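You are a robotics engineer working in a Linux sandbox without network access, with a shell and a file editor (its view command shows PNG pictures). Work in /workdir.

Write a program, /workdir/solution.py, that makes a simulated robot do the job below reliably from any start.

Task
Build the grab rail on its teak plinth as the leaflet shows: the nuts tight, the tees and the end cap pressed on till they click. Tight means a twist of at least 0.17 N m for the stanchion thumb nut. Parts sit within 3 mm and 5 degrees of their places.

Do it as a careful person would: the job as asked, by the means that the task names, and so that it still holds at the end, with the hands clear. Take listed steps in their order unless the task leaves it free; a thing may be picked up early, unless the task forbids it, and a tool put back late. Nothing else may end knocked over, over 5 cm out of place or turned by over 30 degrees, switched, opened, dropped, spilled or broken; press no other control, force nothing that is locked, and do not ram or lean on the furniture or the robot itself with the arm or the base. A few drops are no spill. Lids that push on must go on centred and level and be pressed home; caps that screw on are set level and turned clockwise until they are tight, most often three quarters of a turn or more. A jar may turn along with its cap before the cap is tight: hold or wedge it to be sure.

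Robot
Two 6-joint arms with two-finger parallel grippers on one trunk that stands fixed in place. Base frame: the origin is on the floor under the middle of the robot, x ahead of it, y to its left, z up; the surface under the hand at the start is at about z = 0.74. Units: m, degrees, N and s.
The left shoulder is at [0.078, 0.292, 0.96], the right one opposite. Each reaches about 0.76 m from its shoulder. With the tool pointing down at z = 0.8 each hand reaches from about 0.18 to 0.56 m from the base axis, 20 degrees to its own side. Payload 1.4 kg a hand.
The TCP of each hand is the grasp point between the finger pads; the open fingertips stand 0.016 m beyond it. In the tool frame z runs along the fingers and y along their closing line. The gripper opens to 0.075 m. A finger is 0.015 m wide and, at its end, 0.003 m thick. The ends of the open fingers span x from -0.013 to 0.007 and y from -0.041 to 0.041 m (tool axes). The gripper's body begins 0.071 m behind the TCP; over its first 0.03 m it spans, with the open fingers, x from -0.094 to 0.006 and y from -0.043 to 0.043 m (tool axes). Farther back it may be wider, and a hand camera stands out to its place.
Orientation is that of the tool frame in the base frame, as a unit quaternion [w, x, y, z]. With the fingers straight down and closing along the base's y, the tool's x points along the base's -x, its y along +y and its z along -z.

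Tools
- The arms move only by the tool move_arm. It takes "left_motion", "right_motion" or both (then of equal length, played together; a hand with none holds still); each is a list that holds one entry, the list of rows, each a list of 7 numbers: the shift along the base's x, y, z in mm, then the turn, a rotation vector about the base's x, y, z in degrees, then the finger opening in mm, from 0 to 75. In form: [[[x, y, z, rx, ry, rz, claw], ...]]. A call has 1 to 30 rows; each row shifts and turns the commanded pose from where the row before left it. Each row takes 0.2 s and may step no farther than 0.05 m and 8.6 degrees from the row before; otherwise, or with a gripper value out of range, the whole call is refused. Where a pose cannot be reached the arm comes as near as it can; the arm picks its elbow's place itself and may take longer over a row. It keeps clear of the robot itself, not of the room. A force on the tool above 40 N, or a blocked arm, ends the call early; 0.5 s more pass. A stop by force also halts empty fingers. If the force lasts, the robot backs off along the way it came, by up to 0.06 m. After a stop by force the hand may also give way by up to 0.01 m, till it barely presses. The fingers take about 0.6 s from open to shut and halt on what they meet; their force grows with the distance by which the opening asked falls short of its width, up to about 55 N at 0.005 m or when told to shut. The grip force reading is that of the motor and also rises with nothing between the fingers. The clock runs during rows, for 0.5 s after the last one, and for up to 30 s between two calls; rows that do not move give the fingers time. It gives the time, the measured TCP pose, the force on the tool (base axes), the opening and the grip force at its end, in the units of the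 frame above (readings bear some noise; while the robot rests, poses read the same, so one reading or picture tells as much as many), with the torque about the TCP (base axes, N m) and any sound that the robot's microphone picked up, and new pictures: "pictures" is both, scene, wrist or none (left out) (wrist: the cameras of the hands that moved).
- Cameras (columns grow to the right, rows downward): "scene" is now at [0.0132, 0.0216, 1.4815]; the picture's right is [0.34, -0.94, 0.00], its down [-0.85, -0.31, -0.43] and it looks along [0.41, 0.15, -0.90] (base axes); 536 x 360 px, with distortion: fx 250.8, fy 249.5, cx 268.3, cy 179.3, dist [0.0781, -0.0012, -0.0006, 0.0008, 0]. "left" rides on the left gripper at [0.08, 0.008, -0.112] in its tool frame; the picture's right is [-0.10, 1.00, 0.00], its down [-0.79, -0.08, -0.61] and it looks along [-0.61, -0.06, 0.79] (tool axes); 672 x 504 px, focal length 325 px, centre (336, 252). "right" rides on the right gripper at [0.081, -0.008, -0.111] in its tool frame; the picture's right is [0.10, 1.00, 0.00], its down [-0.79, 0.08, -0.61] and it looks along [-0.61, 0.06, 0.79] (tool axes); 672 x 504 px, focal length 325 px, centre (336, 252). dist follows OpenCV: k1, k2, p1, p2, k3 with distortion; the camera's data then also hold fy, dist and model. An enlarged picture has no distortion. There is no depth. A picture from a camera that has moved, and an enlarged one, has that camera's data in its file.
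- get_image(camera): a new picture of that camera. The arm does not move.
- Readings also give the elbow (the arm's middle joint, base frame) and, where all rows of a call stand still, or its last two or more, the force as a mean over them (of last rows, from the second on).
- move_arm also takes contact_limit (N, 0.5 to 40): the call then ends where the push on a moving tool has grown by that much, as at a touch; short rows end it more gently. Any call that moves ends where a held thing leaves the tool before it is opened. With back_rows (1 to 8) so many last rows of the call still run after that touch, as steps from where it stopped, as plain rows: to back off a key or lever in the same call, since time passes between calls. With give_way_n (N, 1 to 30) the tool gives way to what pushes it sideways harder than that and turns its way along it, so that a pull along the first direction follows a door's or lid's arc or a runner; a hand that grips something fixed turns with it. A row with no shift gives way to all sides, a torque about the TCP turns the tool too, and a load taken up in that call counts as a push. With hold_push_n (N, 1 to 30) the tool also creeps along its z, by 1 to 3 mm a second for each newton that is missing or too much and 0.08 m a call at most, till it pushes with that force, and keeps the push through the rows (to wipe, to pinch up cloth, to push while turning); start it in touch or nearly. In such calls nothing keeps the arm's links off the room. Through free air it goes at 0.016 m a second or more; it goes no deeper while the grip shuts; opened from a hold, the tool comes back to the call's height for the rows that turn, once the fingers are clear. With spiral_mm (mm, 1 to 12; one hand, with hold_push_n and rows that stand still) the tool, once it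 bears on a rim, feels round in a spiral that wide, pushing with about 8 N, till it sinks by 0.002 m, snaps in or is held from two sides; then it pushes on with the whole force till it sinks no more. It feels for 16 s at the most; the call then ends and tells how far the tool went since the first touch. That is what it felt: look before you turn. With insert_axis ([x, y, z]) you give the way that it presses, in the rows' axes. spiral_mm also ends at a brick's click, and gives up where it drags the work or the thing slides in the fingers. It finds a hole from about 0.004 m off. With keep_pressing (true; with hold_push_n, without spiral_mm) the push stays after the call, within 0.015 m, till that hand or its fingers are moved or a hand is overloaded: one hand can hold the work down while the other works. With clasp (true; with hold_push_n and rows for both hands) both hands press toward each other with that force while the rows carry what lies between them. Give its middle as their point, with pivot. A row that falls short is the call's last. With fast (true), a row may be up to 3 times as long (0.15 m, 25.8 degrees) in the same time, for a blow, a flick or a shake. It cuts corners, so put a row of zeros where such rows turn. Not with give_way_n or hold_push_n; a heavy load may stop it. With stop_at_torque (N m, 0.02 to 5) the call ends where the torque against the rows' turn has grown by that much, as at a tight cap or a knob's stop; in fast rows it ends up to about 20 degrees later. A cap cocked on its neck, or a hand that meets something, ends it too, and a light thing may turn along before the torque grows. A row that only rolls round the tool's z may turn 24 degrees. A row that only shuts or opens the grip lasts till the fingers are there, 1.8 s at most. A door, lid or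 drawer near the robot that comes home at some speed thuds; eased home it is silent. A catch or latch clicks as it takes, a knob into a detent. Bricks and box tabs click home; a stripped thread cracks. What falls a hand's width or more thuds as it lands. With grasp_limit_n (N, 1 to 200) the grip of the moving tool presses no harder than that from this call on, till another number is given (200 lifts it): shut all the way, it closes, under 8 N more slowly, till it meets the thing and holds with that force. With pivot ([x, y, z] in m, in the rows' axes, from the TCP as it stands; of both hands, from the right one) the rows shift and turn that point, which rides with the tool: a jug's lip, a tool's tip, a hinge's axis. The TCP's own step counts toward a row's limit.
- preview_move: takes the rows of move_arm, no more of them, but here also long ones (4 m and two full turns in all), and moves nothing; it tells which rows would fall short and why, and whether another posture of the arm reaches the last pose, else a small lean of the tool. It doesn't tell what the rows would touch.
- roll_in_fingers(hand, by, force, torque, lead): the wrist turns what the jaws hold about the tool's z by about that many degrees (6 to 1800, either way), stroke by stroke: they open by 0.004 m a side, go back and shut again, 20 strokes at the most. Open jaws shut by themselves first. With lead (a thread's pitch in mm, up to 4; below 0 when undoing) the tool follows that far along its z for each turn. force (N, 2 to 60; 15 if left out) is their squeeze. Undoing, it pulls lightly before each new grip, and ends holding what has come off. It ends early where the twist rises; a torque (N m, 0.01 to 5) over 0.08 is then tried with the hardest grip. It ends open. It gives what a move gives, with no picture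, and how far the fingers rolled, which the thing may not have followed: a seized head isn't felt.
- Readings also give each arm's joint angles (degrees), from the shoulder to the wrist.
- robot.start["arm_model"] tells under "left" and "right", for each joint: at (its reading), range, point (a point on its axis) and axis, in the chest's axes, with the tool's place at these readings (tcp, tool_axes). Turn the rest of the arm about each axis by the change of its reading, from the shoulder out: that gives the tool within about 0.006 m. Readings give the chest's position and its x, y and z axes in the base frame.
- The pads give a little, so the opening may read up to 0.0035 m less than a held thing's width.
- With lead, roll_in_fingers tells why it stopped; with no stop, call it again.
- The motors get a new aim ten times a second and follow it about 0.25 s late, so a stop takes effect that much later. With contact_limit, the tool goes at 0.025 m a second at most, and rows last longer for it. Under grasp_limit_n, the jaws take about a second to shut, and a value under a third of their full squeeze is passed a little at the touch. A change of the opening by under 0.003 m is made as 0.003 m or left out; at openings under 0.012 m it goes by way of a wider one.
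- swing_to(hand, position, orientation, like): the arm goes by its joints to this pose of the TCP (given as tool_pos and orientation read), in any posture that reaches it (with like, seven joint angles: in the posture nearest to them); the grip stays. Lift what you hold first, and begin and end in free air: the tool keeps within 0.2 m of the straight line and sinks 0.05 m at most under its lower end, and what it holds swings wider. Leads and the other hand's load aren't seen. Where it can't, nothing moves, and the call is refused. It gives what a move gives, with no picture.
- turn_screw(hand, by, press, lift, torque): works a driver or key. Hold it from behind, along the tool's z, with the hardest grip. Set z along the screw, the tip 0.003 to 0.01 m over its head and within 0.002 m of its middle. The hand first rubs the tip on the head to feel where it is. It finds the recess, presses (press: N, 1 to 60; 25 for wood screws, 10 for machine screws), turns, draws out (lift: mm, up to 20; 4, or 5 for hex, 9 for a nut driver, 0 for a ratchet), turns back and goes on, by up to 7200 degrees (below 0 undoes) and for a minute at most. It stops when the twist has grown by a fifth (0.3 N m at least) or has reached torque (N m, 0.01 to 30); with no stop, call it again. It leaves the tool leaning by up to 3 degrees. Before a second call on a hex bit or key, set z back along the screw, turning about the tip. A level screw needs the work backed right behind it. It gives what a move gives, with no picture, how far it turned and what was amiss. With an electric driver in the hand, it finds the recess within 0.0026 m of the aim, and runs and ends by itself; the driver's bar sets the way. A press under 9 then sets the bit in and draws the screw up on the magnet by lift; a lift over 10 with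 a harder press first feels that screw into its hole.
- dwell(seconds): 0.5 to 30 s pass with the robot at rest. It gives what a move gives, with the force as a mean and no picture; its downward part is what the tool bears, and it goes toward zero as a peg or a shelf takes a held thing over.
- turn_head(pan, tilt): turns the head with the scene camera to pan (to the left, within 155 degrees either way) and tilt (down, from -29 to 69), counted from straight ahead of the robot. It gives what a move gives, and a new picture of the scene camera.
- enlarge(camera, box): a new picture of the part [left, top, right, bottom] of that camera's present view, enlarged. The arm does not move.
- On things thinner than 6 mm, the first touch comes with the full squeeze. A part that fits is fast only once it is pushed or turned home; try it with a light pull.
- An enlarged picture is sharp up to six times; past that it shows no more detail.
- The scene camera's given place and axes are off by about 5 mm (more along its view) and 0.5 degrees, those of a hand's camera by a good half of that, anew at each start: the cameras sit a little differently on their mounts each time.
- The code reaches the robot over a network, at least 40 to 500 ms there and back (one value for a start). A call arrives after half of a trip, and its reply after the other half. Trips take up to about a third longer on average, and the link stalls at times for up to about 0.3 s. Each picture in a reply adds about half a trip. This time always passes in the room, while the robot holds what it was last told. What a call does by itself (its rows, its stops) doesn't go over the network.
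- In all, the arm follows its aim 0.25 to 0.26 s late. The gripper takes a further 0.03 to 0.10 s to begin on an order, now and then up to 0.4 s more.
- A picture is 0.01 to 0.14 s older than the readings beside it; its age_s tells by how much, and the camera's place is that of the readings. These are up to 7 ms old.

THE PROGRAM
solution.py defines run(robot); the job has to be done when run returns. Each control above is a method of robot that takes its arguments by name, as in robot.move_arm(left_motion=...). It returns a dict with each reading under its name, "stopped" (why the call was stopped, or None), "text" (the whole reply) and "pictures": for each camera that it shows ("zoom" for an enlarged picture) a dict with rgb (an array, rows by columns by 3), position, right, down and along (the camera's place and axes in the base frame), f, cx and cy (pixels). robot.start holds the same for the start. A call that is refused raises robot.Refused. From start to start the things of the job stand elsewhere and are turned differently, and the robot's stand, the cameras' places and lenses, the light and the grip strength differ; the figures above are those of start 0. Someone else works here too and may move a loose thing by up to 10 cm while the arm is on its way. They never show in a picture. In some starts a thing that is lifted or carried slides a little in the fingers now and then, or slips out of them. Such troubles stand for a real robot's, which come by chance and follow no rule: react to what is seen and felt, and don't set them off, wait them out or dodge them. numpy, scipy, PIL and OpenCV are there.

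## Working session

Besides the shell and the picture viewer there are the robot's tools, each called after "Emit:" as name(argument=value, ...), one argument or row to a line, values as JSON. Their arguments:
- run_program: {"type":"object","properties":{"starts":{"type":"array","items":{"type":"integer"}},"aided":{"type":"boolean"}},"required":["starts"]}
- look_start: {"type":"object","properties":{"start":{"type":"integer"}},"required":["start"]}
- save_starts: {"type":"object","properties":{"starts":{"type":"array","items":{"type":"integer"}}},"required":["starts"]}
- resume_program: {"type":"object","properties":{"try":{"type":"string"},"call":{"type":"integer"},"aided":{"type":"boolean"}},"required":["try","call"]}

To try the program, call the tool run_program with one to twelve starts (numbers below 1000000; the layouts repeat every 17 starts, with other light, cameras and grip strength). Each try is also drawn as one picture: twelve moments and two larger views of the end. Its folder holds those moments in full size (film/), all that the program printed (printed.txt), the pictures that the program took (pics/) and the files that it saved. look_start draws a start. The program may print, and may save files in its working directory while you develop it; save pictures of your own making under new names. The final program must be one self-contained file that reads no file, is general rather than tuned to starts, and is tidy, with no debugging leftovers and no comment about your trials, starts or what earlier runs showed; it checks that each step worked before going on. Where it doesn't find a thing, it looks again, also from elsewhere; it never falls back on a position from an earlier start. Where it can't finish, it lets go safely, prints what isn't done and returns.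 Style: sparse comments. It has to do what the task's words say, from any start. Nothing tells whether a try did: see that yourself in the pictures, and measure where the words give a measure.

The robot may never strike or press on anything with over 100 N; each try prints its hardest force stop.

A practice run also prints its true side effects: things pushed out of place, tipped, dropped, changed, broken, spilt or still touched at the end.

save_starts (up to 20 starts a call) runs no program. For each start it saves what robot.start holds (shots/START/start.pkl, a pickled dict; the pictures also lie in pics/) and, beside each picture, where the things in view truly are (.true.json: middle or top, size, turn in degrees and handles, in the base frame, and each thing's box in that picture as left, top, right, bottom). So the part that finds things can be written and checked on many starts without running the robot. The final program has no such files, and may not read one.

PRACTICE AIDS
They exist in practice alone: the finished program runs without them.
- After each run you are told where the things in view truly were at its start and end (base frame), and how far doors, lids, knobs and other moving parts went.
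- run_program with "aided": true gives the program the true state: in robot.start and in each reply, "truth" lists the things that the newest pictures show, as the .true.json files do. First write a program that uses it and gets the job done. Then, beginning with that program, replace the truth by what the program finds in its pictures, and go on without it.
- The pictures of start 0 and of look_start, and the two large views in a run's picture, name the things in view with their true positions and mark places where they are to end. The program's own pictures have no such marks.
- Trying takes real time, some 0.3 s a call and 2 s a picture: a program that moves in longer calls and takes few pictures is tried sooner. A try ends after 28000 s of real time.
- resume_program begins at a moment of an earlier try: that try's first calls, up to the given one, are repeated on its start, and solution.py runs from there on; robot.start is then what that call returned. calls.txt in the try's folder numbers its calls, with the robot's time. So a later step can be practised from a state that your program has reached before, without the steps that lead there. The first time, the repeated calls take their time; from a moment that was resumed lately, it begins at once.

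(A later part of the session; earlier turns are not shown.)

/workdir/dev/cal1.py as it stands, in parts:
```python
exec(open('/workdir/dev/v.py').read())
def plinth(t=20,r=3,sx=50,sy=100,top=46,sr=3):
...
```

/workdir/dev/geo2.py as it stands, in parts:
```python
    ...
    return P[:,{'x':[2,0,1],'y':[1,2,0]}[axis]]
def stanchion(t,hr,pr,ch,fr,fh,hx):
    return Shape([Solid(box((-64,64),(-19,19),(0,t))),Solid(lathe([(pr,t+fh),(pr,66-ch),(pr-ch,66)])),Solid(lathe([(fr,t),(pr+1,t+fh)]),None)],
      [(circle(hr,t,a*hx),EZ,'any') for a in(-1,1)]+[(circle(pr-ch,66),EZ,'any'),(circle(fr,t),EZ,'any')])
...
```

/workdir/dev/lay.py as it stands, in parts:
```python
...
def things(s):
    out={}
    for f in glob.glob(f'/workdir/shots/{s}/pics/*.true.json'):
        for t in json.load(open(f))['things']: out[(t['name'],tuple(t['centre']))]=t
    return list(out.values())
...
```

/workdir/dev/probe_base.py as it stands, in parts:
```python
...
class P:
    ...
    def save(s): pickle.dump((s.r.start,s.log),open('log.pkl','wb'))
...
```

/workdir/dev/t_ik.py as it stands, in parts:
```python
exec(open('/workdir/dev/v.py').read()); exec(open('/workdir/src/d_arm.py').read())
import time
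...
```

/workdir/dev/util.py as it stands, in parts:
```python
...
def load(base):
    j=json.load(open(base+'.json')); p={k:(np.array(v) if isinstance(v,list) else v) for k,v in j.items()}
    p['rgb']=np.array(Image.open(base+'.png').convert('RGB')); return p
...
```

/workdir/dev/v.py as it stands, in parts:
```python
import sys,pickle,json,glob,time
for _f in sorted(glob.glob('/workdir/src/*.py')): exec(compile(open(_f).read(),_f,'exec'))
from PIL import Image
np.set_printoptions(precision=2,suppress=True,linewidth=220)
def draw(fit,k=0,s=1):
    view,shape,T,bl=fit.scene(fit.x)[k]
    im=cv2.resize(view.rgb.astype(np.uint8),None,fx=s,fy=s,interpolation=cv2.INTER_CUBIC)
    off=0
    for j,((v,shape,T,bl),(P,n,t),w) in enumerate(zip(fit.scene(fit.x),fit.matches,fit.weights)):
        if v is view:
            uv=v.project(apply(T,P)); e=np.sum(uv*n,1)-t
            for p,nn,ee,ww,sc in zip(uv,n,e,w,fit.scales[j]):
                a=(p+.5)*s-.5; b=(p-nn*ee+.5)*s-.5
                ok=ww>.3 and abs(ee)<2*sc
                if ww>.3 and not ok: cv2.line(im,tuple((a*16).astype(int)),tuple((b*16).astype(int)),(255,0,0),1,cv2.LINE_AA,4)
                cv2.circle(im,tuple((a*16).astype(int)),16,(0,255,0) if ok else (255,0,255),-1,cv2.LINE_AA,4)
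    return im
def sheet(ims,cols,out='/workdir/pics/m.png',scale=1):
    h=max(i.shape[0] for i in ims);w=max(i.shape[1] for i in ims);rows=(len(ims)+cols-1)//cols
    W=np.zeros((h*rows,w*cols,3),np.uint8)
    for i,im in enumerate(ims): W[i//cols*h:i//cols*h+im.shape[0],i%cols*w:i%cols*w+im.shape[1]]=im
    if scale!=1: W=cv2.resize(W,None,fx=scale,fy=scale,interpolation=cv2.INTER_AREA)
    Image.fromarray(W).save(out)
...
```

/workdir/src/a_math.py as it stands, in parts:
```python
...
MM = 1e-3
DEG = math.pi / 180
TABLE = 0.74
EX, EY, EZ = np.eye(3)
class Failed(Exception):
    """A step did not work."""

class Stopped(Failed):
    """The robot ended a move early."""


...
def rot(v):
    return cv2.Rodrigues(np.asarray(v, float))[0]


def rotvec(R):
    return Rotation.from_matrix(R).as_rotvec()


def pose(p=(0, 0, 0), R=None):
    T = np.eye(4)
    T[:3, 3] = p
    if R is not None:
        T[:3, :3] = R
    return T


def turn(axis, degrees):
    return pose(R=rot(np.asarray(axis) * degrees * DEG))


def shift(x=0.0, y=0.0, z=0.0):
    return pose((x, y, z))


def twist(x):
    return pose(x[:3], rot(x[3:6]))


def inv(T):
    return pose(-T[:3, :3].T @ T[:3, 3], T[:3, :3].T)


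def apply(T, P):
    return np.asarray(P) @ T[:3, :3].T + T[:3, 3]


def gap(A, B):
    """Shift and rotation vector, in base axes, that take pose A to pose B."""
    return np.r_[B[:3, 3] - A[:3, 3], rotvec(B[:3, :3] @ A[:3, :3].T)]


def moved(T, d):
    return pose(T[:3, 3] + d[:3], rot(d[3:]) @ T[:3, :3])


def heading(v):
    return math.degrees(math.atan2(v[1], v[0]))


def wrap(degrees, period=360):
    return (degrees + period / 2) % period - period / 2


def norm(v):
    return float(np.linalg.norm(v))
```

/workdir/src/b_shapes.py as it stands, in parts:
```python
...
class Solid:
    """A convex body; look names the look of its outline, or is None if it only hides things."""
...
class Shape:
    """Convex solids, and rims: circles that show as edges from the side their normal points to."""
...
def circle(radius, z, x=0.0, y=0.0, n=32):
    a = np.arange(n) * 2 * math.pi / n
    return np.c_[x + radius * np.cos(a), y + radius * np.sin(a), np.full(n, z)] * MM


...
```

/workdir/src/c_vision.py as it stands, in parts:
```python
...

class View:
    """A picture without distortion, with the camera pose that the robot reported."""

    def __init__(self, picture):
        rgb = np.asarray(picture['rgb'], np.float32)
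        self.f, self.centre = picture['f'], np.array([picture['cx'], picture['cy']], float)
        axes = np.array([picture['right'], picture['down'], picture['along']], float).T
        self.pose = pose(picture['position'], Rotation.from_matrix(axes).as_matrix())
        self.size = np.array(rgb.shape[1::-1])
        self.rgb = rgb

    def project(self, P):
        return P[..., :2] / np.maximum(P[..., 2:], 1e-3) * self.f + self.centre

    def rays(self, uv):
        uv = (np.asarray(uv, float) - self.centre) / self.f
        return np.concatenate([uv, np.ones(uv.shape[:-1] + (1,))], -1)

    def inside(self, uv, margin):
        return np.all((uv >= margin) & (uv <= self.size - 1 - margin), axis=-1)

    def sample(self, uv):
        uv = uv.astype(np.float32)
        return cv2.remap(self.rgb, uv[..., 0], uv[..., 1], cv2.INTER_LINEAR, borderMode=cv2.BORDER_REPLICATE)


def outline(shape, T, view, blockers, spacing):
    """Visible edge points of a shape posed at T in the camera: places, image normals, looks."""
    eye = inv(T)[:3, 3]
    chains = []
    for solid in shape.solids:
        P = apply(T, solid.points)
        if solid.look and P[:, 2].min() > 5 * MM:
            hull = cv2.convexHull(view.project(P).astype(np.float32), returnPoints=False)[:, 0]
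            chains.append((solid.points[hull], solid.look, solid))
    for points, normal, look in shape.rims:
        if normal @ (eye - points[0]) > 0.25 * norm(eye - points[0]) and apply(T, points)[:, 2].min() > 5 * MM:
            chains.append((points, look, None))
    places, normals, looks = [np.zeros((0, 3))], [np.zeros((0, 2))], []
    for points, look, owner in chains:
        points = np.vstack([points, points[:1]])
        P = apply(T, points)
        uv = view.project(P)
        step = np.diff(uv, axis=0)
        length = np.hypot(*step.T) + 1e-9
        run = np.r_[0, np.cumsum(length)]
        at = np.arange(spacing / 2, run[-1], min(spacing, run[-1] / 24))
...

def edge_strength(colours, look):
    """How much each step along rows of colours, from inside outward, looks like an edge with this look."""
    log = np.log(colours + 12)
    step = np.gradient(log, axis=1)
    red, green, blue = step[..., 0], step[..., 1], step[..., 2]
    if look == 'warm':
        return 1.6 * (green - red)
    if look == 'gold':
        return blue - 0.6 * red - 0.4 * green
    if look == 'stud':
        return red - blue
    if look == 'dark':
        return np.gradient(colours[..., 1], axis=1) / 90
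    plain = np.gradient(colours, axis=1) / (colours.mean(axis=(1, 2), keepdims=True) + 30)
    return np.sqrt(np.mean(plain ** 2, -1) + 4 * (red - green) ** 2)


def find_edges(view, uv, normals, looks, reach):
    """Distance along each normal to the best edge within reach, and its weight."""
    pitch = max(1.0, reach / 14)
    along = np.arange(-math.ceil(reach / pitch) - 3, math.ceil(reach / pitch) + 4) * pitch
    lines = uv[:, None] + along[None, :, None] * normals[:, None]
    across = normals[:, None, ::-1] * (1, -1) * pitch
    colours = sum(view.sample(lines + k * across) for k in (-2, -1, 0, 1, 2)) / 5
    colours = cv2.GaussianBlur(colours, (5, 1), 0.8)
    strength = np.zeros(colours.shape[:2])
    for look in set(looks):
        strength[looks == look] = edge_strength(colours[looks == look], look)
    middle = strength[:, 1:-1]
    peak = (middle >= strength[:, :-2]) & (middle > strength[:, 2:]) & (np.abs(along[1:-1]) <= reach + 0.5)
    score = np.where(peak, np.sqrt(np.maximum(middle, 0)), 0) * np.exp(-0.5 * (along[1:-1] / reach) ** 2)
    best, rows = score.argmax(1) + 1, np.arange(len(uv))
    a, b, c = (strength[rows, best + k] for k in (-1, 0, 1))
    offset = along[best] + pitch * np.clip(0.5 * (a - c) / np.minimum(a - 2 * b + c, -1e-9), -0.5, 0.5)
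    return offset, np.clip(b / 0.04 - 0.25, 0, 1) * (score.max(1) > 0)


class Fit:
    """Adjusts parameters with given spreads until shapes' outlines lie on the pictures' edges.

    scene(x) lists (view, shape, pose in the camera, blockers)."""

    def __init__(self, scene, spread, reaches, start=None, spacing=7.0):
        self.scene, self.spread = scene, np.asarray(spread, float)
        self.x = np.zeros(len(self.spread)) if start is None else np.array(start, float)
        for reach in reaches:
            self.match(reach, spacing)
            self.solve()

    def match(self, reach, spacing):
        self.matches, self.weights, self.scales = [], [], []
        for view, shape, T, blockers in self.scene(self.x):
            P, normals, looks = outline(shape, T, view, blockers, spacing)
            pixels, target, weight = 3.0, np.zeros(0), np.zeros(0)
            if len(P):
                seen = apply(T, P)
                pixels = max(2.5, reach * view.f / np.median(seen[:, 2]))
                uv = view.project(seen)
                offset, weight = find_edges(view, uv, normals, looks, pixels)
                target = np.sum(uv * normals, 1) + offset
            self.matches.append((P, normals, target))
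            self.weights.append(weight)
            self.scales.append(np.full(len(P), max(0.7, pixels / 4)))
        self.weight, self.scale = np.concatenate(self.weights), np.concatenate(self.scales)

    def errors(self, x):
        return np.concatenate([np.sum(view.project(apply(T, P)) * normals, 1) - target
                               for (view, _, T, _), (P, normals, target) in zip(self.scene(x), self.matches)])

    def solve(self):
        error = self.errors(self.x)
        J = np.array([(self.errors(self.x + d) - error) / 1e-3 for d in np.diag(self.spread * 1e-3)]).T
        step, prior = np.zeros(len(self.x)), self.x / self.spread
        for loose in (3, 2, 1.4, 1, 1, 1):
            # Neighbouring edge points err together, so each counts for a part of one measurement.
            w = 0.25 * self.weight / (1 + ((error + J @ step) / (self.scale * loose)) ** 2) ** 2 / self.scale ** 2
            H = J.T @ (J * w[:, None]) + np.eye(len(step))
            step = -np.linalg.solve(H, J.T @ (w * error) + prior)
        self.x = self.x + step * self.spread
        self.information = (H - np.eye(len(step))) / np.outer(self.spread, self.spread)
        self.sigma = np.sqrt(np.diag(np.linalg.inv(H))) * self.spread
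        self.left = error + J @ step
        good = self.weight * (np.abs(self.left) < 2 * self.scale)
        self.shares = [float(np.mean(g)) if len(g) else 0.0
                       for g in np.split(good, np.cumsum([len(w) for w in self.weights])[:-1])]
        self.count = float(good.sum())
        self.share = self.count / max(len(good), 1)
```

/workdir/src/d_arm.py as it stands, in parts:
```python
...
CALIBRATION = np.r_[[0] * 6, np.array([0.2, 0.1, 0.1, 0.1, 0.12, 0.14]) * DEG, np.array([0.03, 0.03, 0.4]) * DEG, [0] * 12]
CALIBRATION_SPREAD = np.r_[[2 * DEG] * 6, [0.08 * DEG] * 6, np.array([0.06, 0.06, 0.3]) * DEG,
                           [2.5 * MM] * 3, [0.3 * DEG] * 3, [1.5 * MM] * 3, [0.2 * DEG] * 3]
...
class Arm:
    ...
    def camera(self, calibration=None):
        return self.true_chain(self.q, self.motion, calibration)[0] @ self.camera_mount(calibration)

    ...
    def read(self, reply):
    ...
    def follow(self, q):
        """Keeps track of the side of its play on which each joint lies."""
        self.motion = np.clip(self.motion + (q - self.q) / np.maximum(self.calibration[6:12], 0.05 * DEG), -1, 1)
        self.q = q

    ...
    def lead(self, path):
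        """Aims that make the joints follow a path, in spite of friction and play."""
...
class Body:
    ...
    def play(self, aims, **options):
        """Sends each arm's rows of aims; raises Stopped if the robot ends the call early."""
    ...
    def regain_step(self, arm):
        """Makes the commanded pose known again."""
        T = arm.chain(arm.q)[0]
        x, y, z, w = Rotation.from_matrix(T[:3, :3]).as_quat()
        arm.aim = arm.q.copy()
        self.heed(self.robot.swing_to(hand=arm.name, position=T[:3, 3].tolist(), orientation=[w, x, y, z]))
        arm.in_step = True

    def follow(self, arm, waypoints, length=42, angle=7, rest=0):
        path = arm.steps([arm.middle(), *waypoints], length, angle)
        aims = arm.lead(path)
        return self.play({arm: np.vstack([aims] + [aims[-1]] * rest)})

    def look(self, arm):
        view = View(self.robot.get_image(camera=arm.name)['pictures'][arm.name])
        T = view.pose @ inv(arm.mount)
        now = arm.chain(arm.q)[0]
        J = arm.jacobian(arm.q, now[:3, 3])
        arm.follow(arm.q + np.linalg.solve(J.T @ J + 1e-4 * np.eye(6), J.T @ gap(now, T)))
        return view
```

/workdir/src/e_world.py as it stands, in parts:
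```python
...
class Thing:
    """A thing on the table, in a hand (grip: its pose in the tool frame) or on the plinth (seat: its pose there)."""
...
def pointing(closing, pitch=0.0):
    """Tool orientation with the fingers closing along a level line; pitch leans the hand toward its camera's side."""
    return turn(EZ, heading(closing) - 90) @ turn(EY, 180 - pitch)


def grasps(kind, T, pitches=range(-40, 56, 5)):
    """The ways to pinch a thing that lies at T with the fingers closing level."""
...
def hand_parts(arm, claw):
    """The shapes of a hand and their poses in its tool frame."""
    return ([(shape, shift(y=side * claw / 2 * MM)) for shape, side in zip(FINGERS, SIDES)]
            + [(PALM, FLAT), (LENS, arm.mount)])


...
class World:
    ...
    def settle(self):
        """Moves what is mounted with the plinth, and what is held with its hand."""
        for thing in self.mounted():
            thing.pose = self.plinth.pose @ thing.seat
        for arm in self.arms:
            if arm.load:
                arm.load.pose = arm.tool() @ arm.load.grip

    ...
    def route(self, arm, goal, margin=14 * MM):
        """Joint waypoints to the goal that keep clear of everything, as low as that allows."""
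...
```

```bash
cd /workdir && python3 - <<'E'
s=open('src/c_vision.py').read()
a=s.index('class View:'); b=s.index('    def project(')
s=s[:a]+'''class View:
    """A picture without distortion, and its camera's pose."""

    def __init__(self, picture):
        self.rgb = np.asarray(picture['rgb'], np.float32)
        self.f, self.centre = picture['f'], np.array([picture['cx'], picture['cy']], float)
        axes = np.array([picture['right'], picture['down'], picture['along']], float).T
        self.pose = pose(picture['position'], Rotation.from_matrix(axes).as_matrix())
        self.size = np.array(self.rgb.shape[1::-1])

'''+s[b:]
a=s.index('    def rays('); b=s.index('    def inside(')
s=s[:a]+s[b:]
s=s.replace('''def outline(shape''','''def overhead(views, low, high, height):
    """What cameras in one place see of a level plane, as one picture from above with a pixel per mm."""
    x, y = np.meshgrid(np.arange(low[0], high[0], MM), np.arange(high[1], low[1], -MM))
    P = np.stack([x, y, np.full(x.shape, height)], -1)
    rgb, best = np.zeros(P.shape, np.float32), np.full(x.shape, -np.inf)
    for view in views:
        uv = view.project(apply(inv(view.pose), P))
        inset = np.minimum(uv, view.size - 1 - uv).min(-1)
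        rgb[inset > best] = view.sample(uv)[inset > best]
        best = np.maximum(best, inset)
    eye = views[0].pose[:3, 3]
    top = View(dict(rgb=rgb, position=eye, right=EX, down=-EY, along=-EZ, f=(eye[2] - height) / MM,
                    cx=(eye[0] - low[0]) / MM, cy=(high[1] - eye[1]) / MM))
    top.places, top.valid = P, best > 0
    return top


def outline(shape''')
s=s.replace('''    places, normals, looks = [np''','''    sight = apply(T, shape.middle)
    blockers = [(other, B, margin) for other, B, margin in blockers if may_hide(apply(B, other.middle), other.radius, sight, shape.radius)]
    places, normals, looks = [np''')
s=s.replace('''def outline(shape''','''def may_hide(front, front_radius, back, back_radius):
    along = np.clip(front @ back / (back @ back), 0, 1)
    return norm(front - along * back) < front_radius + along * back_radius + 5 * MM


def outline(shape''')
a=s.index('def edge_strength'); b=s.index('def find_edges')
s=s[:a]+'''def edge_strength(colours, step, look):
    """How much a step in colour, from inside outward, looks like an edge with this look."""
    red, green, blue = np.moveaxis(step / (colours + 12), -1, 0)
    if look == 'warm':
        return 1.6 * (green - red)
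    if look == 'gold':
        return blue - 0.6 * red - 0.4 * green
    if look == 'stud':
        return red - blue
    if look == 'dark':
        return step[..., 1] / 90
    return np.sqrt(np.mean(step ** 2, -1) / (0.5 * colours.mean(-1) + 80) ** 2 + 4 * (red - green) ** 2)


def search(top, shape, poses, reach, blockers=()):
    """Slides a shape's outline over an overhead picture; gives (score, shifted pose) for each pose."""
    reach = round(reach / MM)
    colours = cv2.GaussianBlur(top.rgb, (0, 0), 0.8)
    dy, dx = np.gradient(colours, axis=(0, 1))
    to_camera = inv(top.pose)
    blockers = [(other, to_camera @ B, margin) for other, B, margin in blockers]

    @functools.cache
    def response(look, direction):
        c, s = math.cos(direction * math.pi / 8), math.sin(direction * math.pi / 8)
        strength = edge_strength(colours, c * dx + s * dy, look) - 0.8 * np.abs(edge_strength(colours, c * dy - s * dx, look))
        strength = np.tanh(np.maximum(strength, 0) / 0.05).astype(np.float32) * top.valid
        return np.pad(cv2.blur(cv2.dilate(strength, np.ones((2, 2))), (2, 2), anchor=(0, 0)), reach)

    found = []
    for T in poses:
        P, normals, looks = outline(shape, to_camera @ T, top, blockers, 3 + shape.radius / (25 * MM))
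        uv = np.round(top.project(apply(to_camera @ T, P))).astype(int)
        directions = np.round(np.arctan2(normals[:, 1], normals[:, 0]) * 8 / math.pi).astype(int)
        score = np.zeros((2 * reach + 1,) * 2, np.float32)
        for (u, v), look, direction in zip(uv, looks, directions):
            score += response(look, direction % (8 if look == 'any' else 16))[v:v + 2 * reach + 1, u:u + 2 * reach + 1]
        v, u = np.unravel_index(score.argmax(), score.shape)
        found.append((score[v, u] / (len(uv) + 5), shift((u - reach) * MM, (reach - v) * MM) @ T))
    return sorted(found, key=lambda item: -item[0])


'''+s[b:]
s=s.replace('''        strength[looks == look] = edge_strength(colours[looks == look], look)''','''        strength[looks == look] = edge_strength(colours[looks == look], np.gradient(colours[looks == look], axis=1), look)''')
a=s.index('class Fit:')
s=s[:a]+'''class Fit:
    """Shifts and turns a frame, within given spreads, until its shapes' outlines lie on a picture's edges.

    parts: (shape, pose in the frame). blockers: (shape, pose, margin) of what may hide them."""

    def __init__(self, view, frame, parts, spread, reaches, blockers=()):
        self.view, self.first, self.parts, self.spread = view, inv(view.pose) @ frame, parts, np.asarray(spread, float)
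        self.blockers = [(shape, inv(view.pose) @ T, margin) for shape, T, margin in blockers]
        self.x = np.zeros(6)
        for reach in reaches:
            self.match(reach * MM)
            self.solve()
        self.seen = self.first @ twist(self.x)
        self.pose = view.pose @ self.seen

    def match(self, reach):
        frame, found = self.first @ twist(self.x), []
        for k, (shape, T) in enumerate(self.parts):
            others = [(other, frame @ B, -0.5 * MM) for i, (other, B) in enumerate(self.parts) if i != k]
            P, normals, looks = outline(shape, frame @ T, self.view, self.blockers + others, 3 + shape.radius / (35 * MM))
            found.append((apply(T, P), normals, looks))
        self.points, self.normals, looks = (np.concatenate(item) for item in zip(*found))
        self.target, self.weight, self.scale = np.zeros(0), np.zeros(0), 1.0
        if len(looks):
            seen = apply(frame, self.points)
            pixels = max(2.2, reach * self.view.f / np.median(seen[:, 2]))
            uv = self.view.project(seen)
            offset, self.weight = find_edges(self.view, uv, self.normals, looks, pixels)
            self.target, self.scale = np.sum(uv * self.normals, 1) + offset, max(0.6, pixels / 4)

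    def errors(self, x):
        return np.sum(self.view.project(apply(self.first @ twist(x), self.points)) * self.normals, 1) - self.target

    def solve(self):
        error = self.errors(self.x)
        J = np.array([(self.errors(self.x + d) - error) / 1e-3 for d in np.diag(self.spread * 1e-3)]).T
        step = np.zeros(6)
        for loose in (3, 2, 1.4, 1, 1, 1):
            # Neighbouring edge points err together, so each counts as a part of one measurement.
            w = 0.25 * self.weight / (1 + ((error + J @ step) / (self.scale * loose)) ** 2) ** 2 / self.scale ** 2
            H = J.T @ (J * w[:, None]) + np.eye(6)
            step = -np.linalg.solve(H, J.T @ (w * error) + self.x / self.spread)
        self.x = self.x + step * self.spread
        self.covariance = np.linalg.inv(H) * np.outer(self.spread, self.spread)
        self.count = float(np.sum(self.weight * (np.abs(error + J @ step) < 2 * self.scale)))
        self.share = self.count / (len(error) + 5)
'''
open('src/c_vision.py','w').write(s)
s=open('src/d_arm.py').read()
s=s.replace('''        arm.follow(arm.q + np.linalg.solve(J.T @ J + 1e-4 * np.eye(6), J.T @ gap(now, T)))
''','''        arm.follow(arm.q + np.linalg.solve(J.T @ J + 1e-4 * np.eye(6), J.T @ gap(now, T)))
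        view.pose = arm.camera()
''')
open('src/d_arm.py','w').write(s)
s=open('dev/v.py').read()
a=s.index('def draw('); b=s.index('def sheet(')
s=s[:a]+'''def draw(fit,s=1,im=None):
    v=fit.view
    if im is None: im=cv2.resize(v.rgb.astype(np.uint8),None,fx=s,fy=s,interpolation=cv2.INTER_CUBIC)
    uv=v.project(apply(fit.seen,fit.points)); e=fit.errors(fit.x)
    for p,nn,ee,ww in zip(uv,fit.normals,e,fit.weight):
        a=(p+.5)*s-.5; ok=ww>.3 and abs(ee)<2*fit.scale
        cv2.circle(im,tuple((a*16).astype(int)),16,(0,255,0) if ok else (255,0,255),-1,cv2.LINE_AA,4)
    return im
'''+s[b:]
open('dev/v.py','w').write(s)
E
cat > src/f_sight.py <<'E'


# ---------------------------------------------------------------- seeing with the hands

def spread(shift_mm, height_mm, tilt_deg, turn_deg):
    return np.array([shift_mm * MM, shift_mm * MM, height_mm * MM, tilt_deg * DEG, tilt_deg * DEG, turn_deg * DEG])


def level_frame(T, shape):
    """A frame in a thing's middle with the base's axes."""
    return pose(apply(T, shape.middle))


def turned(T, shape, degrees):
    middle = level_frame(T, shape)
    return middle @ turn(EZ, degrees) @ inv(middle) @ T


def resting(kind, T):
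    """The way of lying that is nearest to a pose, and the period of its turn."""
    return max(kind.rests, key=lambda rest: rest[0][2, :3] @ T[2, :3])


class Calibrator:
    """A Kalman filter over both arms' calibration and the plinth's place, fed with views of the plinth."""

    def __init__(self, arms):
        self.arms, self.views = arms, {arm: 0 for arm in arms}
        self.place = np.zeros(3)
        self.covariance = np.diag(np.r_[CALIBRATION_SPREAD, CALIBRATION_SPREAD, 0, 0, 0] ** 2)

    def forget_place(self, T, shift_mm, turn_deg):
        self.place = np.r_[T[:2, 3], heading(T[:3, 0]) * DEG]
        self.covariance[-3:], self.covariance[:, -3:] = 0, 0
        self.loosen(shift_mm, turn_deg)

    def loosen(self, shift_mm, turn_deg):
        self.covariance[-3:, -3:] += np.diag(np.array([shift_mm * MM, shift_mm * MM, turn_deg * DEG]) ** 2)

    def update(self, arm, fit):
        size = len(CALIBRATION)
        own = np.r_[np.arange(size) + size * self.arms.index(arm), -3, -2, -1]
        prior = np.r_[self.arms[0].calibration, self.arms[1].calibration, self.place]

        def error(x):
            E = inv(fit.seen) @ inv(arm.camera(x[:size])) @ pose((*x[-3:-1], TABLE), rot(EZ * x[-1]))
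            return np.r_[E[:3, 3], rotvec(E[:3, :3])]

        state = prior
        for _ in range(3 if self.views[arm] < 3 else 1):
            e = error(state[own])
            H = np.zeros((6, len(prior)))
            H[:, own] = np.array([(error(state[own] + d) - e) / 1e-5 for d in np.eye(len(own)) * 1e-5]).T
            joints = H[:, own[:6]]
            noise = fit.covariance + joints @ joints.T * (0.08 * DEG) ** 2 + np.diag(spread(0.4, 0.4, 0.12, 0.08) ** 2)
            surprise = -e - H @ (prior - state)
            if self.views[arm] >= 3 and surprise @ np.linalg.solve(H @ self.covariance @ H.T + noise, surprise) > 30:
                self.loosen(50, 20)
                noise = 4 * noise
            gain = np.linalg.solve(H @ self.covariance @ H.T + noise, H @ self.covariance).T
            state = prior + gain @ surprise
        self.covariance = self.covariance - gain @ H @ self.covariance
        self.arms[0].calibration, self.arms[1].calibration, self.place = state[:size], state[size:-3], state[-3:]
        self.views[arm] += 1


class Sight:
    """Measures things in the hand cameras' pictures."""

    def __init__(self, body, world):
        self.body, self.world, self.calibrator = body, world, Calibrator(body.arms)

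    def blockers(self, skip):
        self.world.settle()
        found = [(thing.shape, thing.pose, (-0.5 if thing.name in ('plinth', 'rest') or thing.seat is not None else 1.5) * MM)
                 for thing in self.world.things if thing not in skip]
        for arm in self.body.arms:
            found += [(shape, arm.tool() @ T, 2 * MM) for shape, T in hand_parts(arm, arm.width)[:3]]
        return found + [(ROBOT_PLATE, FLAT, 5 * MM)]

    def slide(self, view, shape, poses, reach, blockers):
        middle = apply(poses[0], shape.middle)
        half = 1.2 * shape.radius + reach + 8 * MM
        return search(overhead([view], middle - half, middle + half, middle[2]), shape, poses, reach, blockers)

    def plinth(self, arm, view, reach=0.0):
        """Measures the plinth with all that is mounted on it; searches for it first if reach is given."""
        plinth, mounted = self.world.plinth, self.world.mounted()
        blockers, frame = self.blockers([plinth, *mounted]), plinth.pose
        parts = [(PLINTH, FLAT)] + [(thing.shape, thing.seat) for thing in mounted]
        rough = self.calibrator.views[arm] < 3
        if reach:
            turns = np.arange(-2, 2.1) * 2.5 if reach < 0.04 else np.arange(-10, 10.1) * 2.5
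            frame = self.slide(view, PLINTH, [frame @ turn(EZ, a) for a in turns], reach, blockers)[0][1]
        fit = Fit(view, frame, parts, spread(15, 10, 3, 4) if rough else spread(6, 2.5, 0.6, 2),
                  (25, 16, 10, 6, 4, 2.5, 1.5, 1) if rough else (8, 4, 2.5, 1.5, 1) if reach else (4, 2, 1), blockers)
        if fit.share < 0.5 or fit.count < 30:
            return False
        self.calibrator.update(arm, fit)
        view.pose = arm.camera()
        plinth.pose = view.pose @ fit.seen
        self.world.settle()
        return True

    def loose(self, view, thing, reach, turn_deg):
        """Measures a thing that lies about where it is thought to."""
        shape, blockers = thing.shape, self.blockers([thing])
        period = resting(thing.kind, thing.pose)[1]
        step = min(10, 2.5 * MM / shape.radius / DEG)
        count = int(min(turn_deg, period / 2) / step)
        fits = []
        for _, T in self.slide(view, shape, [turned(thing.pose, shape, step * k) for k in range(-count, count + 1)], reach, blockers)[:2]:
            frame = level_frame(T, shape)
            fit = Fit(view, frame, [(shape, inv(frame) @ T)], spread(4, 1.5, 0.4, 6 if period else 1e-3), (3, 2, 1.2, 0.8), blockers)
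            fits.append((fit.share, fit.count, fit.pose @ inv(frame) @ T))
        share, count, T = max(fits, key=lambda item: item[0])
        if share < 0.45 or count < 12:
            return False
        thing.pose = T
        return True

    def held(self, arm, view, first=False):
        """Measures how a thing sits in the fingers."""
        thing, tool = arm.load, arm.tool()
        T = tool @ thing.grip
        frame = tool @ shift(z=6 * MM)
        small = thing.shape.radius < 30 * MM
        spreads = np.array([3 * MM, 1.5 * MM, 1.5 * MM, 0.7 * DEG, (1 if small else 2.5) * DEG, (0.5 if small else 2) * DEG])
        fit = Fit(view, frame, [(thing.shape, inv(frame) @ T)], spreads, (5, 3, 1.5, 0.8) if first else (3, 1.5, 0.8), self.blockers([thing]))
        if fit.share < 0.4 or fit.count < 8:
            return False
        thing.grip = inv(tool) @ fit.pose @ inv(frame) @ T
        self.world.settle()
        return True
E
cat > src/g_hands.py <<'E'


# ---------------------------------------------------------------- moving things

PARK = np.array([0, -55, 138, 8, 90, 0]) * DEG


class Move:
    """An arm and a grasp that take a thing to a place."""

    def __init__(self, arm, grasp, place):
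        self.arm, self.grasp, self.place = arm, grasp, place


def drawn_back(T, distance):
    return T @ shift(z=-distance)


class Hands(Body):
    def __init__(self, robot):
        super().__init__(robot)
        self.world = World(self.arms)
        self.sight = Sight(self, self.world)

    def other(self, arm):
        return self.right if arm is self.left else self.left

    def travel(self, arm, q):
        if not arm.in_step:
            self.regain_step(arm)
        self.follow(arm, self.world.route(arm, q), rest=1)

    def park(self, arm):
        if np.abs(arm.q - PARK).max() > 3 * DEG:
            self.travel(arm, PARK)

    def line(self, arm, T, length, start=None):
        start = arm.tool() if start is None else start
        d = gap(start, T)
        count = math.ceil(max(norm(d[:3]) / (length * MM), norm(d[3:]) / (5 * DEG), 1))
        path = arm.solve(np.array([moved(start, d * k / count) for k in range(1, count + 1)]))
        if arm.room(path).min() < 0.5:
            raise Failed(f'the {arm.name} arm cannot reach')
        return path

    def glide(self, arm, T, length=15, rest=0):
        """Moves the tool in a straight line, by at most that many mm a row."""
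        aims = arm.lead(self.line(arm, T, length))
        self.play({arm: np.vstack([aims] + [aims[-1]] * rest)})

    def home_in(self, arm, T, within=1.2 * MM, point=(0, 0, 0), tries=3):
        for _ in range(tries):
            if norm(apply(arm.tool(), point) - apply(T, point)) < within and norm(gap(arm.tool(), T)[3:]) < 1 * DEG:
                break
            self.glide(arm, T, 2)

    def set_claw(self, arm, opening, squeeze=200):
        arm.claw = opening
        self.play({arm: arm.aim[None]}, grasp_limit_n=squeeze)

    def rise(self, arm, height, along=EZ):
        """Lifts the hand, tipping it where the wrist has no more room."""
        q = arm.solve(shift(*(height * along)) @ arm.tool())
        if arm.room(q) > 1:
            self.glide(arm, shift(*(height * along)) @ arm.tool(), 12)
        elif not np.isnan(q).any():
            self.follow(arm, [np.clip(q, arm.limits[0] + 2 * DEG, arm.limits[1] - 2 * DEG)], length=12)
        else:
            self.follow(arm, [arm.middle() - np.array([0, height / 0.6, 0, 0, 0, 0])], length=12)

    def calibrate(self, arm):
        """Looks at the plinth from several sides to learn where the arm truly is."""
        world, side = self.world, 1 if arm is self.left else -1
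        self.park(self.other(arm))
        sight = arm.mount[:3, :3] @ np.array([0, -0.38, 1]) / math.hypot(0.38, 1)
        for swing, pitch, lean in ((0, 5, 0), (60, 5, 0), (25, 30, -20), (-60, 5, 0), (-10, 15, 25)):
            target = apply(world.plinth.pose, (0, side * 30 * MM, PLINTH_TOP * MM))
            bearing = heading(target - arm.points[0])
            obstacles, options = world.obstacles(arm), []
            for ease, tip, distance in itertools.product((1, 0.7, 0.4, 0), (0, -12, 12, -24, 24), (0.25, 0.22, 0.28)):
                R = turn(EZ, bearing + side * swing * ease) @ turn(EX, side * lean * ease) @ pointing(EY, pitch + tip)
                T = shift(*(target - R[:3, :3] @ (arm.mount[:3, 3] + distance * sight))) @ R
                options.append((2 * (1 - ease) + abs(tip) / 20 + abs(distance - 0.25) * 10, arm.solve(T), T[2, 3]))
            for _, q, height in sorted(options, key=lambda item: item[0]):
                if height > TABLE + 0.11 and arm.room(q) > 7 and world.clearance(arm, q, arm.claw, obstacles)[0] > 22 * MM:
                    self.travel(arm, q)
                    self.sight.plinth(arm, self.look(arm), 35 * MM)
                    break
        if self.sight.calibrator.views[arm] < 3:
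            raise Failed(f'the {arm.name} hand does not find the plinth')

    def moves(self, thing, start, places, arms, lift=30 * MM, margins=(7, 4, 2.2), pitches=range(-40, 56, 5), accept=None):
        """The best move of a thing from a pose to one of the places (pose, cost), or None."""
        found = grasps(thing.kind, start, pitches)
        if not found or not places:
            return None
        tools, costs = np.array([grasp.tool for grasp in found]), np.array([grasp.cost for grasp in found])
        ends = np.array([T for T, _ in places])[:, None] @ tools
        up, options, poses = shift(z=4 * MM), [], {}
        for arm in arms:
            taking = arm.solve(np.stack([up @ start @ tools, drawn_back(start @ tools, 45 * MM), shift(z=22 * MM) @ start @ tools], -3))
            usable = np.flatnonzero(arm.room(taking).min(-1) > 2)
            if len(usable):
                T = ends[:, usable]
                giving = arm.solve(np.stack([up @ T, drawn_back(T, 30 * MM), shift(z=lift) @ T], -3))
                room = arm.room(giving).min(-1)
                cost = (costs[usable] + np.array([c for _, c in places])[:, None] + (10 / np.maximum(room, 1)) ** 1.5
                        + (8 / arm.room(taking[usable]).min(-1)) ** 1.5 + (giving[..., 0, 5] / 3) ** 2 + (taking[usable, 0, 5] / 3) ** 2)
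                options += [(cost[p, g], arm, usable[g], p, taking[usable[g]], giving[p, g]) for p, g in zip(*np.nonzero(room > 4))]
                poses[arm] = self.world.obstacles(arm, [thing], alone=True)
        options.sort(key=lambda option: option[0])
        known, accepted = {}, {}

        def clearance(arm, q, opening):
            key = arm, np.round(q[0] / (0.7 * DEG)).tobytes()
            if key not in known:
                known[key] = self.world.clearance(arm, q, opening, poses[arm], most=8 * MM).min()
            return known[key]

        for margin in margins:
            for _, arm, g, p, taking, giving in options:
                grasp = found[g]
                if min(clearance(arm, taking, grasp.opening), 5.7 * MM if margin > 5 else 1) + (1.5 * MM if margin > 5 else 0) < margin * MM:
                    continue
                if clearance(arm, giving, grasp.width + 8) < min(margin, 4) * MM:
                    continue
                if accept and p not in accepted:
                    accepted[p] = accept(places[p][0])
                if accepted.get(p, True):
                    return Move(arm, grasp, places[p][0])
        return None

    def approach(self, arm, thing, grasp):
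        """Brings the open hand over a thing and measures it; False if it is not where it was thought to be."""
        self.park(self.other(arm))
        obstacles = self.world.obstacles(arm)
        T = thing.pose @ grasp.tool
        arm.claw = max(grasp.opening, 50)
        over = apply(thing.pose, thing.shape.points)[:, 2].max() - apply(T, FINGERTIPS)[:, 2].min()
        views = [arm.solve(drawn_back(T, over + distance * MM)) for distance in (65, 50, 35, 25)]
        views = [q for q in views if arm.room(q) > 2]
        if not views:
            raise Failed(f'no place from which to look at the {thing.name}')
        self.travel(arm, views[int(np.argmax(self.world.clearance(arm, views, arm.claw, obstacles, most=20 * MM)))])
        before = thing.pose
        if not self.sight.loose(self.look(arm), thing, 22 * MM, 20):
            raise Missing(f'the {thing.name} is not where it was')
        change = gap(before @ grasp.tool, thing.pose @ grasp.tool)
        return norm(change[:3]) < 6 * MM and norm(change[3:]) < 6 * DEG

    def pick(self, arm, thing, grasp):
        """Pinches a thing that the hand has approached, and lifts it a little."""
        arm.claw = grasp.opening
        T = thing.pose @ grasp.tool
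        over = apply(thing.pose, thing.shape.points)[:, 2].max() - apply(T, FINGERTIPS)[:, 2].min() + 7 * MM
        over /= -T[2, 2]
        self.glide(arm, drawn_back(T, over), rest=1)
        for _ in range(3):
            if not self.sight.loose(self.look(arm), thing, 6 * MM, 5):
                raise Missing(f'the {thing.name} is not where it was')
            T = thing.pose @ grasp.tool
            if norm(gap(arm.tool(), drawn_back(T, over))[:3]) < 3 * MM:
                break
            self.glide(arm, drawn_back(T, over), 4)
        self.glide(arm, T, 5)
        self.home_in(arm, T)
        if norm(gap(arm.tool(), T)[:3]) > 3.5 * MM:
            raise Failed(f'the fingers do not get round the {thing.name}')
        self.set_claw(arm, 0, thing.kind.squeeze)
        if abs(arm.width + 1 - grasp.width) > 4:
            raise Missing(f'the fingers did not close on the {thing.name}')
        grip = inv(arm.tool()) @ thing.pose
        pinch = inv(grasp.tool)
        grip[1, 3] = pinch[1, 3]
        arm.load, thing.grip, thing.seat = thing, grip, None
        self.rise(arm, 22 * MM)
        if not self.holds(arm) or not self.sight.held(arm, self.look(arm), first=True):
            raise Missing(f'the {thing.name} is not in the fingers as it should be')

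    def holds(self, arm):
        return arm.load is not None and arm.width > arm.load.kind.pinches[0][2] - 6

    def release(self, arm, extra=9):
        thing, tool = arm.load, arm.tool()
        thing.pose, arm.load = tool @ thing.grip, None
        self.set_claw(arm, min(75, arm.width + extra + 1))

    def measure(self, arm):
        """Sees the plinth and the thing in the hand in one picture."""
        view = self.look(arm)
        if not (self.sight.plinth(arm, view) or self.sight.plinth(arm, view, 25 * MM)):
            raise Missing('the plinth is not where it was')
        if arm.load and not (self.holds(arm) and (self.sight.held(arm, view) or self.sight.held(arm, view, first=True))):
            raise Missing(f'the {arm.load.name} is not in the fingers as it should be')
        return view

    def tool_for(self, arm, seat, offset=(0, 0, 0)):
        """The tool pose that puts its load at a seat on the plinth, shifted by an offset in mm."""
        return self.world.plinth.pose @ shift(*np.multiply(offset, MM)) @ seat @ inv(arm.load.grip)

    def line_up(self, arm, seat, way, gaps, points, within=0.8 * MM):
        """Brings the held thing down to the last of the gaps, with its points in line with their places."""
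        for distance in gaps:
            self.glide(arm, self.tool_for(arm, seat, way * distance), 4, rest=1)
            self.measure(arm)
        for attempt in range(6):
            T = inv(self.world.plinth.pose) @ arm.load.pose
            error = apply(T, points) - apply(seat, points)
            miss = np.linalg.norm(error - np.outer(error @ way, way), axis=1).max()
            note('line_up', attempt, error.ravel() / MM, gap(T, seat)[3:] / DEG)
            if miss < within + 0.1 * MM * attempt:
                break
            self.glide(arm, self.tool_for(arm, seat, way * gaps[-1]), 0.8)
            self.measure(arm)

    def height_over(self, arm, seat, way=EZ):
        self.world.settle()
        return ((inv(self.world.plinth.pose) @ arm.load.pose)[:3, 3] - seat[:3, 3]) @ way / MM
E
python3 - <<'E'
s=open('/workdir/src/a_math.py').read()
s=s.replace('''class Stopped''','''class Missing(Failed):
    """A thing is not where it was thought to be."""


class Stopped''')
open('/workdir/src/a_math.py','w').write(s)
E
cat > dev/harness.py <<'E'
# dev only: loaded after the sources; truth-based survey, notes, fit pictures, checkpoints
import pickle,os,time,json
from PIL import Image
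np.set_printoptions(precision=1,suppress=True,linewidth=200)
NAMES={'teak plinth':'plinth','stanchion pad':'pad','rail stanchion':'stanchion','stanchion thumb nut':'nut','tee fitting':'tee','rail end cap':'cap','leather grip':'grip','grab rail tube':'tube','tube rest':'rest','grab rail leaflet':'leaflet'}
def truth_pose(t):
    n=NAMES[t['name']]; c=np.array(t['centre']); sh=KINDS[n].shape
    if n in('tube','grip'): R=turn(EZ,t['yaw']+180)
    elif n=='tee' and t['tilt']>45: R=turn(EZ,t['yaw']+90)@turn(EY,-90)
    else: R=turn(EZ,wrap(t['yaw']+90,180))
    return pose(c-R[:3,:3]@sh.middle,R[:3,:3])
class Spy:
    def __init__(s,r): s.r=r; s.start=r.start; s.Refused=r.Refused; s.n=0; s.t=0; s.truth=[]; s.texts=[]
    def __getattr__(s,k):
        f=getattr(s.r,k)
        def g(**a):
            r=f(**a); s.n+=1; s.t=r.get('time',s.t); s.truth=r.get('truth',s.truth); s.last=r
            extra=[l for l in r['text'].split('\n') if l and not l.startswith(('time','left','right','chest','head','picture'))]
            if extra and k not in('get_image','enlarge'): note('REPLY',k,' | '.join(extra)[:300])
            return r
        return g
SPY=None; LOG=open('notes.txt','w')
def note(*a): print(f'[{SPY.n} {SPY.t:.0f}s]',*a,file=LOG,flush=True)
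_Fit=Fit; os.makedirs('fits',exist_ok=True); _last=[None,None,0]
class Fit(_Fit):
    def __init__(s,view,frame,parts,spread,reaches,blockers=()):
        super().__init__(view,frame,parts,spread,reaches,blockers)
        if _last[0] is not view: _last[0]=view; _last[1]=view.rgb.astype(np.uint8).copy(); _last[2]=SPY.n
        uv=view.project(apply(s.seen,s.points)); e=s.errors(s.x)
        for p,ee,ww in zip(uv,e,s.weight):
            cv2.circle(_last[1],tuple((p*16).astype(int)),16,(0,255,0) if ww>.3 and abs(ee)<2*s.scale else (255,0,255),-1,cv2.LINE_AA,4)
        Image.fromarray(_last[1]).save(f'fits/{_last[2]:04d}.jpg',quality=88)
        name=[k.name for k in KINDS.values() if k.shape is parts[0][0]]
        note('   fit',*name,'share %.2f n %.0f'%(s.share,s.count),s.x[:3]/MM,s.x[3:]/DEG)
def truth_survey(h):
    r=h.robot.turn_head(pan=5,tilt=58); T={}
    for t in h.robot.start.get('truth',[])+r['truth']: T[t['name'],tuple(np.round(t['centre'],2))]=t
    h.world.things=[Thing(NAMES[t['name']],truth_pose(t)) for t in T.values() if t['name'] in NAMES]
    for t in T.values():
        if t['name'].startswith(('teal','blue')):
            c=np.array(t['centre'])[:2]-(.085*t['name'].startswith('blue'),0); h.world.corner=c-(.07,-.813)
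            h.world.clutter=[Shape([Solid(box((c[0]/MM-35,c[0]/MM+205),(c[1]/MM-88,c[1]/MM+88),(740,778)))])]
    if not h.world.all('rest'): h.world.things.append(Thing('rest',h.world.all('grip')[0].pose@shift(-.029,0,-.029)))
    if not h.world.all('leaflet'): h.world.things.append(Thing('leaflet',h.world.all('rest')[0].pose@shift(.2,.04,0)))
    note('things',[t.name for t in h.world.things],h.world.corner*1e3)
    h.sight.calibrator.forget_place(h.world.plinth.pose,8,1)
def checkpoint(h,name):
    robot,h.robot=h.robot,None
    import copyreg
    ids={id(v):k for k,v in globals().items() if isinstance(v,(Shape,type))}; ids.update({id(v):'KINDS:'+k for k,v in KINDS.items()})
    class P(pickle.Pickler):
        def persistent_id(s,o): return ids.get(id(o))
    P(open(f'ck_{name}.pkl','wb')).dump((SPY.n,h)); h.robot=robot; note('CHECKPOINT',name,SPY.n)
def restore(path,robot):
    class U(pickle.Unpickler):
        def persistent_load(s,k): return KINDS[k[6:]] if k.startswith('KINDS:') else globals()[k]
    n,h=U(open(path,'rb')).load(); h.robot=robot; robot.n=n; return h
E
cat > dev/p1.py <<'E'
import glob
for _f in sorted(glob.glob('/workdir/src/*.py'))+['/workdir/dev/harness.py']: exec(compile(open(_f).read(),_f,'exec'))
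def seat_over(h,thing,seat,drop,points):
    places=[(h.world.plinth.pose@seat@turn(EZ,a),0) for a in ((0,180) if thing.name!='nut' else range(0,360,10))]
    for _ in range(3):
        t=time.time(); m=h.moves(thing,thing.pose,places,h.arms,lift=(drop+20)*MM); note('plan',thing.name,m.arm.name,m.grasp.cost,time.time()-t)
        if h.approach(m.arm,thing,m.grasp): break
    a=m.arm; h.pick(a,thing,m.grasp); note('held',gap(inv(m.grasp.tool),thing.grip)/np.repeat([MM,DEG],3),a.width)
    seat=seat@turn(EZ,round(heading((inv(seat)@inv(h.world.plinth.pose)@m.place)[:3,0])/10)*10)
    h.travel(a,a.solve(h.tool_for(a,seat,(0,0,drop+20)))); h.measure(a)
    h.line_up(a,seat,EZ,(drop+9,drop+3),points)
    return a,seat
def run(robot):
    global SPY
    SPY=robot=Spy(robot); h=Hands(robot)
    for a in h.arms: h.follow(a,[PARK]); h.regain_step(a)
    truth_survey(h)
    for a in h.arms:
        h.calibrate(a); note(a.calibration[:15]/DEG,a.calibration[15:18]/MM)
    for name,z in(('pad',23),('stanchion',31)):
        for side in SIDES:
            seat=shift(0,side*.1,z*MM); thing=max([t for t in h.world.all(name) if t.seat is None],key=lambda t:side*t.pose[1,3])
            a,seat=seat_over(h,thing,seat,46-z,np.array([[.05,0,0],[-.05,0,0]]))
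            h.glide(a,h.tool_for(a,seat,(0,0,-2)),3); print(name,side,'height',h.height_over(a,seat),a.force)
            h.release(a); thing.seat=seat; h.rise(a,45*MM,-a.tool()[:3,2]); h.measure(a)
    checkpoint(h,'nuts'); print(robot.n)
E
cp dev/p1.py solution.py
```

```text
(no output)
```

Emit:
run_program(
  starts=[1],
  aided=true,
)

```text
start 1: the program crashed; ended at 55 s after 26 calls; force stops 0; side effects: none; picture: runs/015_start1/film.png
truly, at the start (base frame, m): teak plinth middle [0.355, 0.025, 0.763], turned -90.0 degrees; stanchion pad middle [0.345, 0.222, 0.744], turned -91.0 degrees; rail stanchion middle [0.341, 0.292, 0.773], turned -84.0 degrees; stanchion pad middle [0.324, -0.204, 0.744], turned -103.0 degrees; rail stanchion middle [0.338, -0.282, 0.773], turned -93.0 degrees; leather grip middle [0.532, 0.015, 0.769], turned 176.0 degrees; grab rail tube middle [0.475, 0.027, 0.764], turned 176.0 degrees; tee fitting middle [0.57, 0.338, 0.755], turned 41.0 degrees; tee fitting middle [0.445, -0.162, 0.755], turned -105.0 degrees; stanchion thumb nut middle [0.445, 0.344, 0.747], turned -58.0 degrees; stanchion thumb nut middle [0.653, 0.214, 0.747], turned -174.0 degrees; stanchion thumb nut middle [0.565, -0.311, 0.747], turned 158.0 degrees; stanchion thumb nut middle [0.548, -0.124, 0.747], turned -65.0 degrees; rail end cap middle [0.442, -0.264, 0.753], turned 65.0 degrees; tube rest middle [0.504, 0.017, 0.755], turned -94.0 degrees; teal vinyl pleat middle [0.29, -0.418, 0.756], turned 0.0 degrees
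truly, at the end (base frame, m): teak plinth middle [0.355, 0.025, 0.763], turned -90.0 degrees; stanchion pad middle [0.345, 0.222, 0.744], turned -91.0 degrees; rail stanchion middle [0.341, 0.292, 0.773], turned -84.0 degrees; stanchion pad middle [0.324, -0.204, 0.744], turned -103.0 degrees; rail stanchion middle [0.338, -0.282, 0.773], turned -93.0 degrees; leather grip middle [0.532, 0.015, 0.769], turned 176.0 degrees; grab rail tube middle [0.475, 0.027, 0.764], turned 176.0 degrees; tee fitting middle [0.57, 0.338, 0.755], turned 41.0 degrees; tee fitting middle [0.445, -0.162, 0.755], turned -105.0 degrees; stanchion thumb nut middle [0.445, 0.344, 0.747], turned -58.0 degrees; stanchion thumb nut middle [0.653, 0.214, 0.747], turned -174.0 degrees; stanchion thumb nut middle [0.565, -0.311, 0.747], turned 158.0 degrees; stanchion thumb nut middle [0.548, -0.124, 0.747], turned -65.0 degrees; rail end cap middle [0.442, -0.264, 0.753], turned 65.0 degrees; tube rest middle [0.504, 0.017, 0.755], turned -94.0 degrees; grab rail leaflet middle [0.693, -0.063, 0.873], turned -90.0 degrees
Traceback (most recent call last):
  File "solution.py", line 23, in run
    a,seat=seat_over(h,thing,seat,46-z,np.array([[.05,0,0],[-.05,0,0]]))
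           ~~~~~~~~~^^^^^^^^^^^^^^^^^^^^^^^^^^^^^^^^^^^^^^^^^^^^^^^^^^^^
  File "solution.py", line 6, in seat_over
    t=time.time(); m=h.moves(thing,thing.pose,places,h.arms,lift=(drop+20)*MM); note('plan',thing.name,m.arm.name,m.grasp.cost,time.time()-t)
                     ~~~~~~~^^^^^^^^^^^^^^^^^^^^^^^^^^^^^^^^^^^^^^^^^^^^^^^^^^
  File "/workdir/src/g_hands.py", line 101, in moves
    taking = arm.solve(np.stack([up @ start @ tools, drawn_back(start @ tools, 45 * MM), shift(z=22 * MM) @ start @ tools], -3))
  File "/workdir/src/d_arm.py", line 92, in solve
    R = Rotation.from_euler('z', -azimuth).as_matrix() @ T[..., :3, :3]
        ~~~~~~~~~~~~~~~~~~~^^^^^^^^^^^^^^^
  File "scipy/spatial/transform/_rotation.pyx", line 1428, in scipy.spatial.transform._rotation.Rotation.from_euler
  File "scipy/spatial/transform/_rotation.pyx", line 533, in scipy.spatial.transform._rotation._format_angles
ValueError: Expected `angles` parameter to have shape (N, 1), got (200, 3).
```

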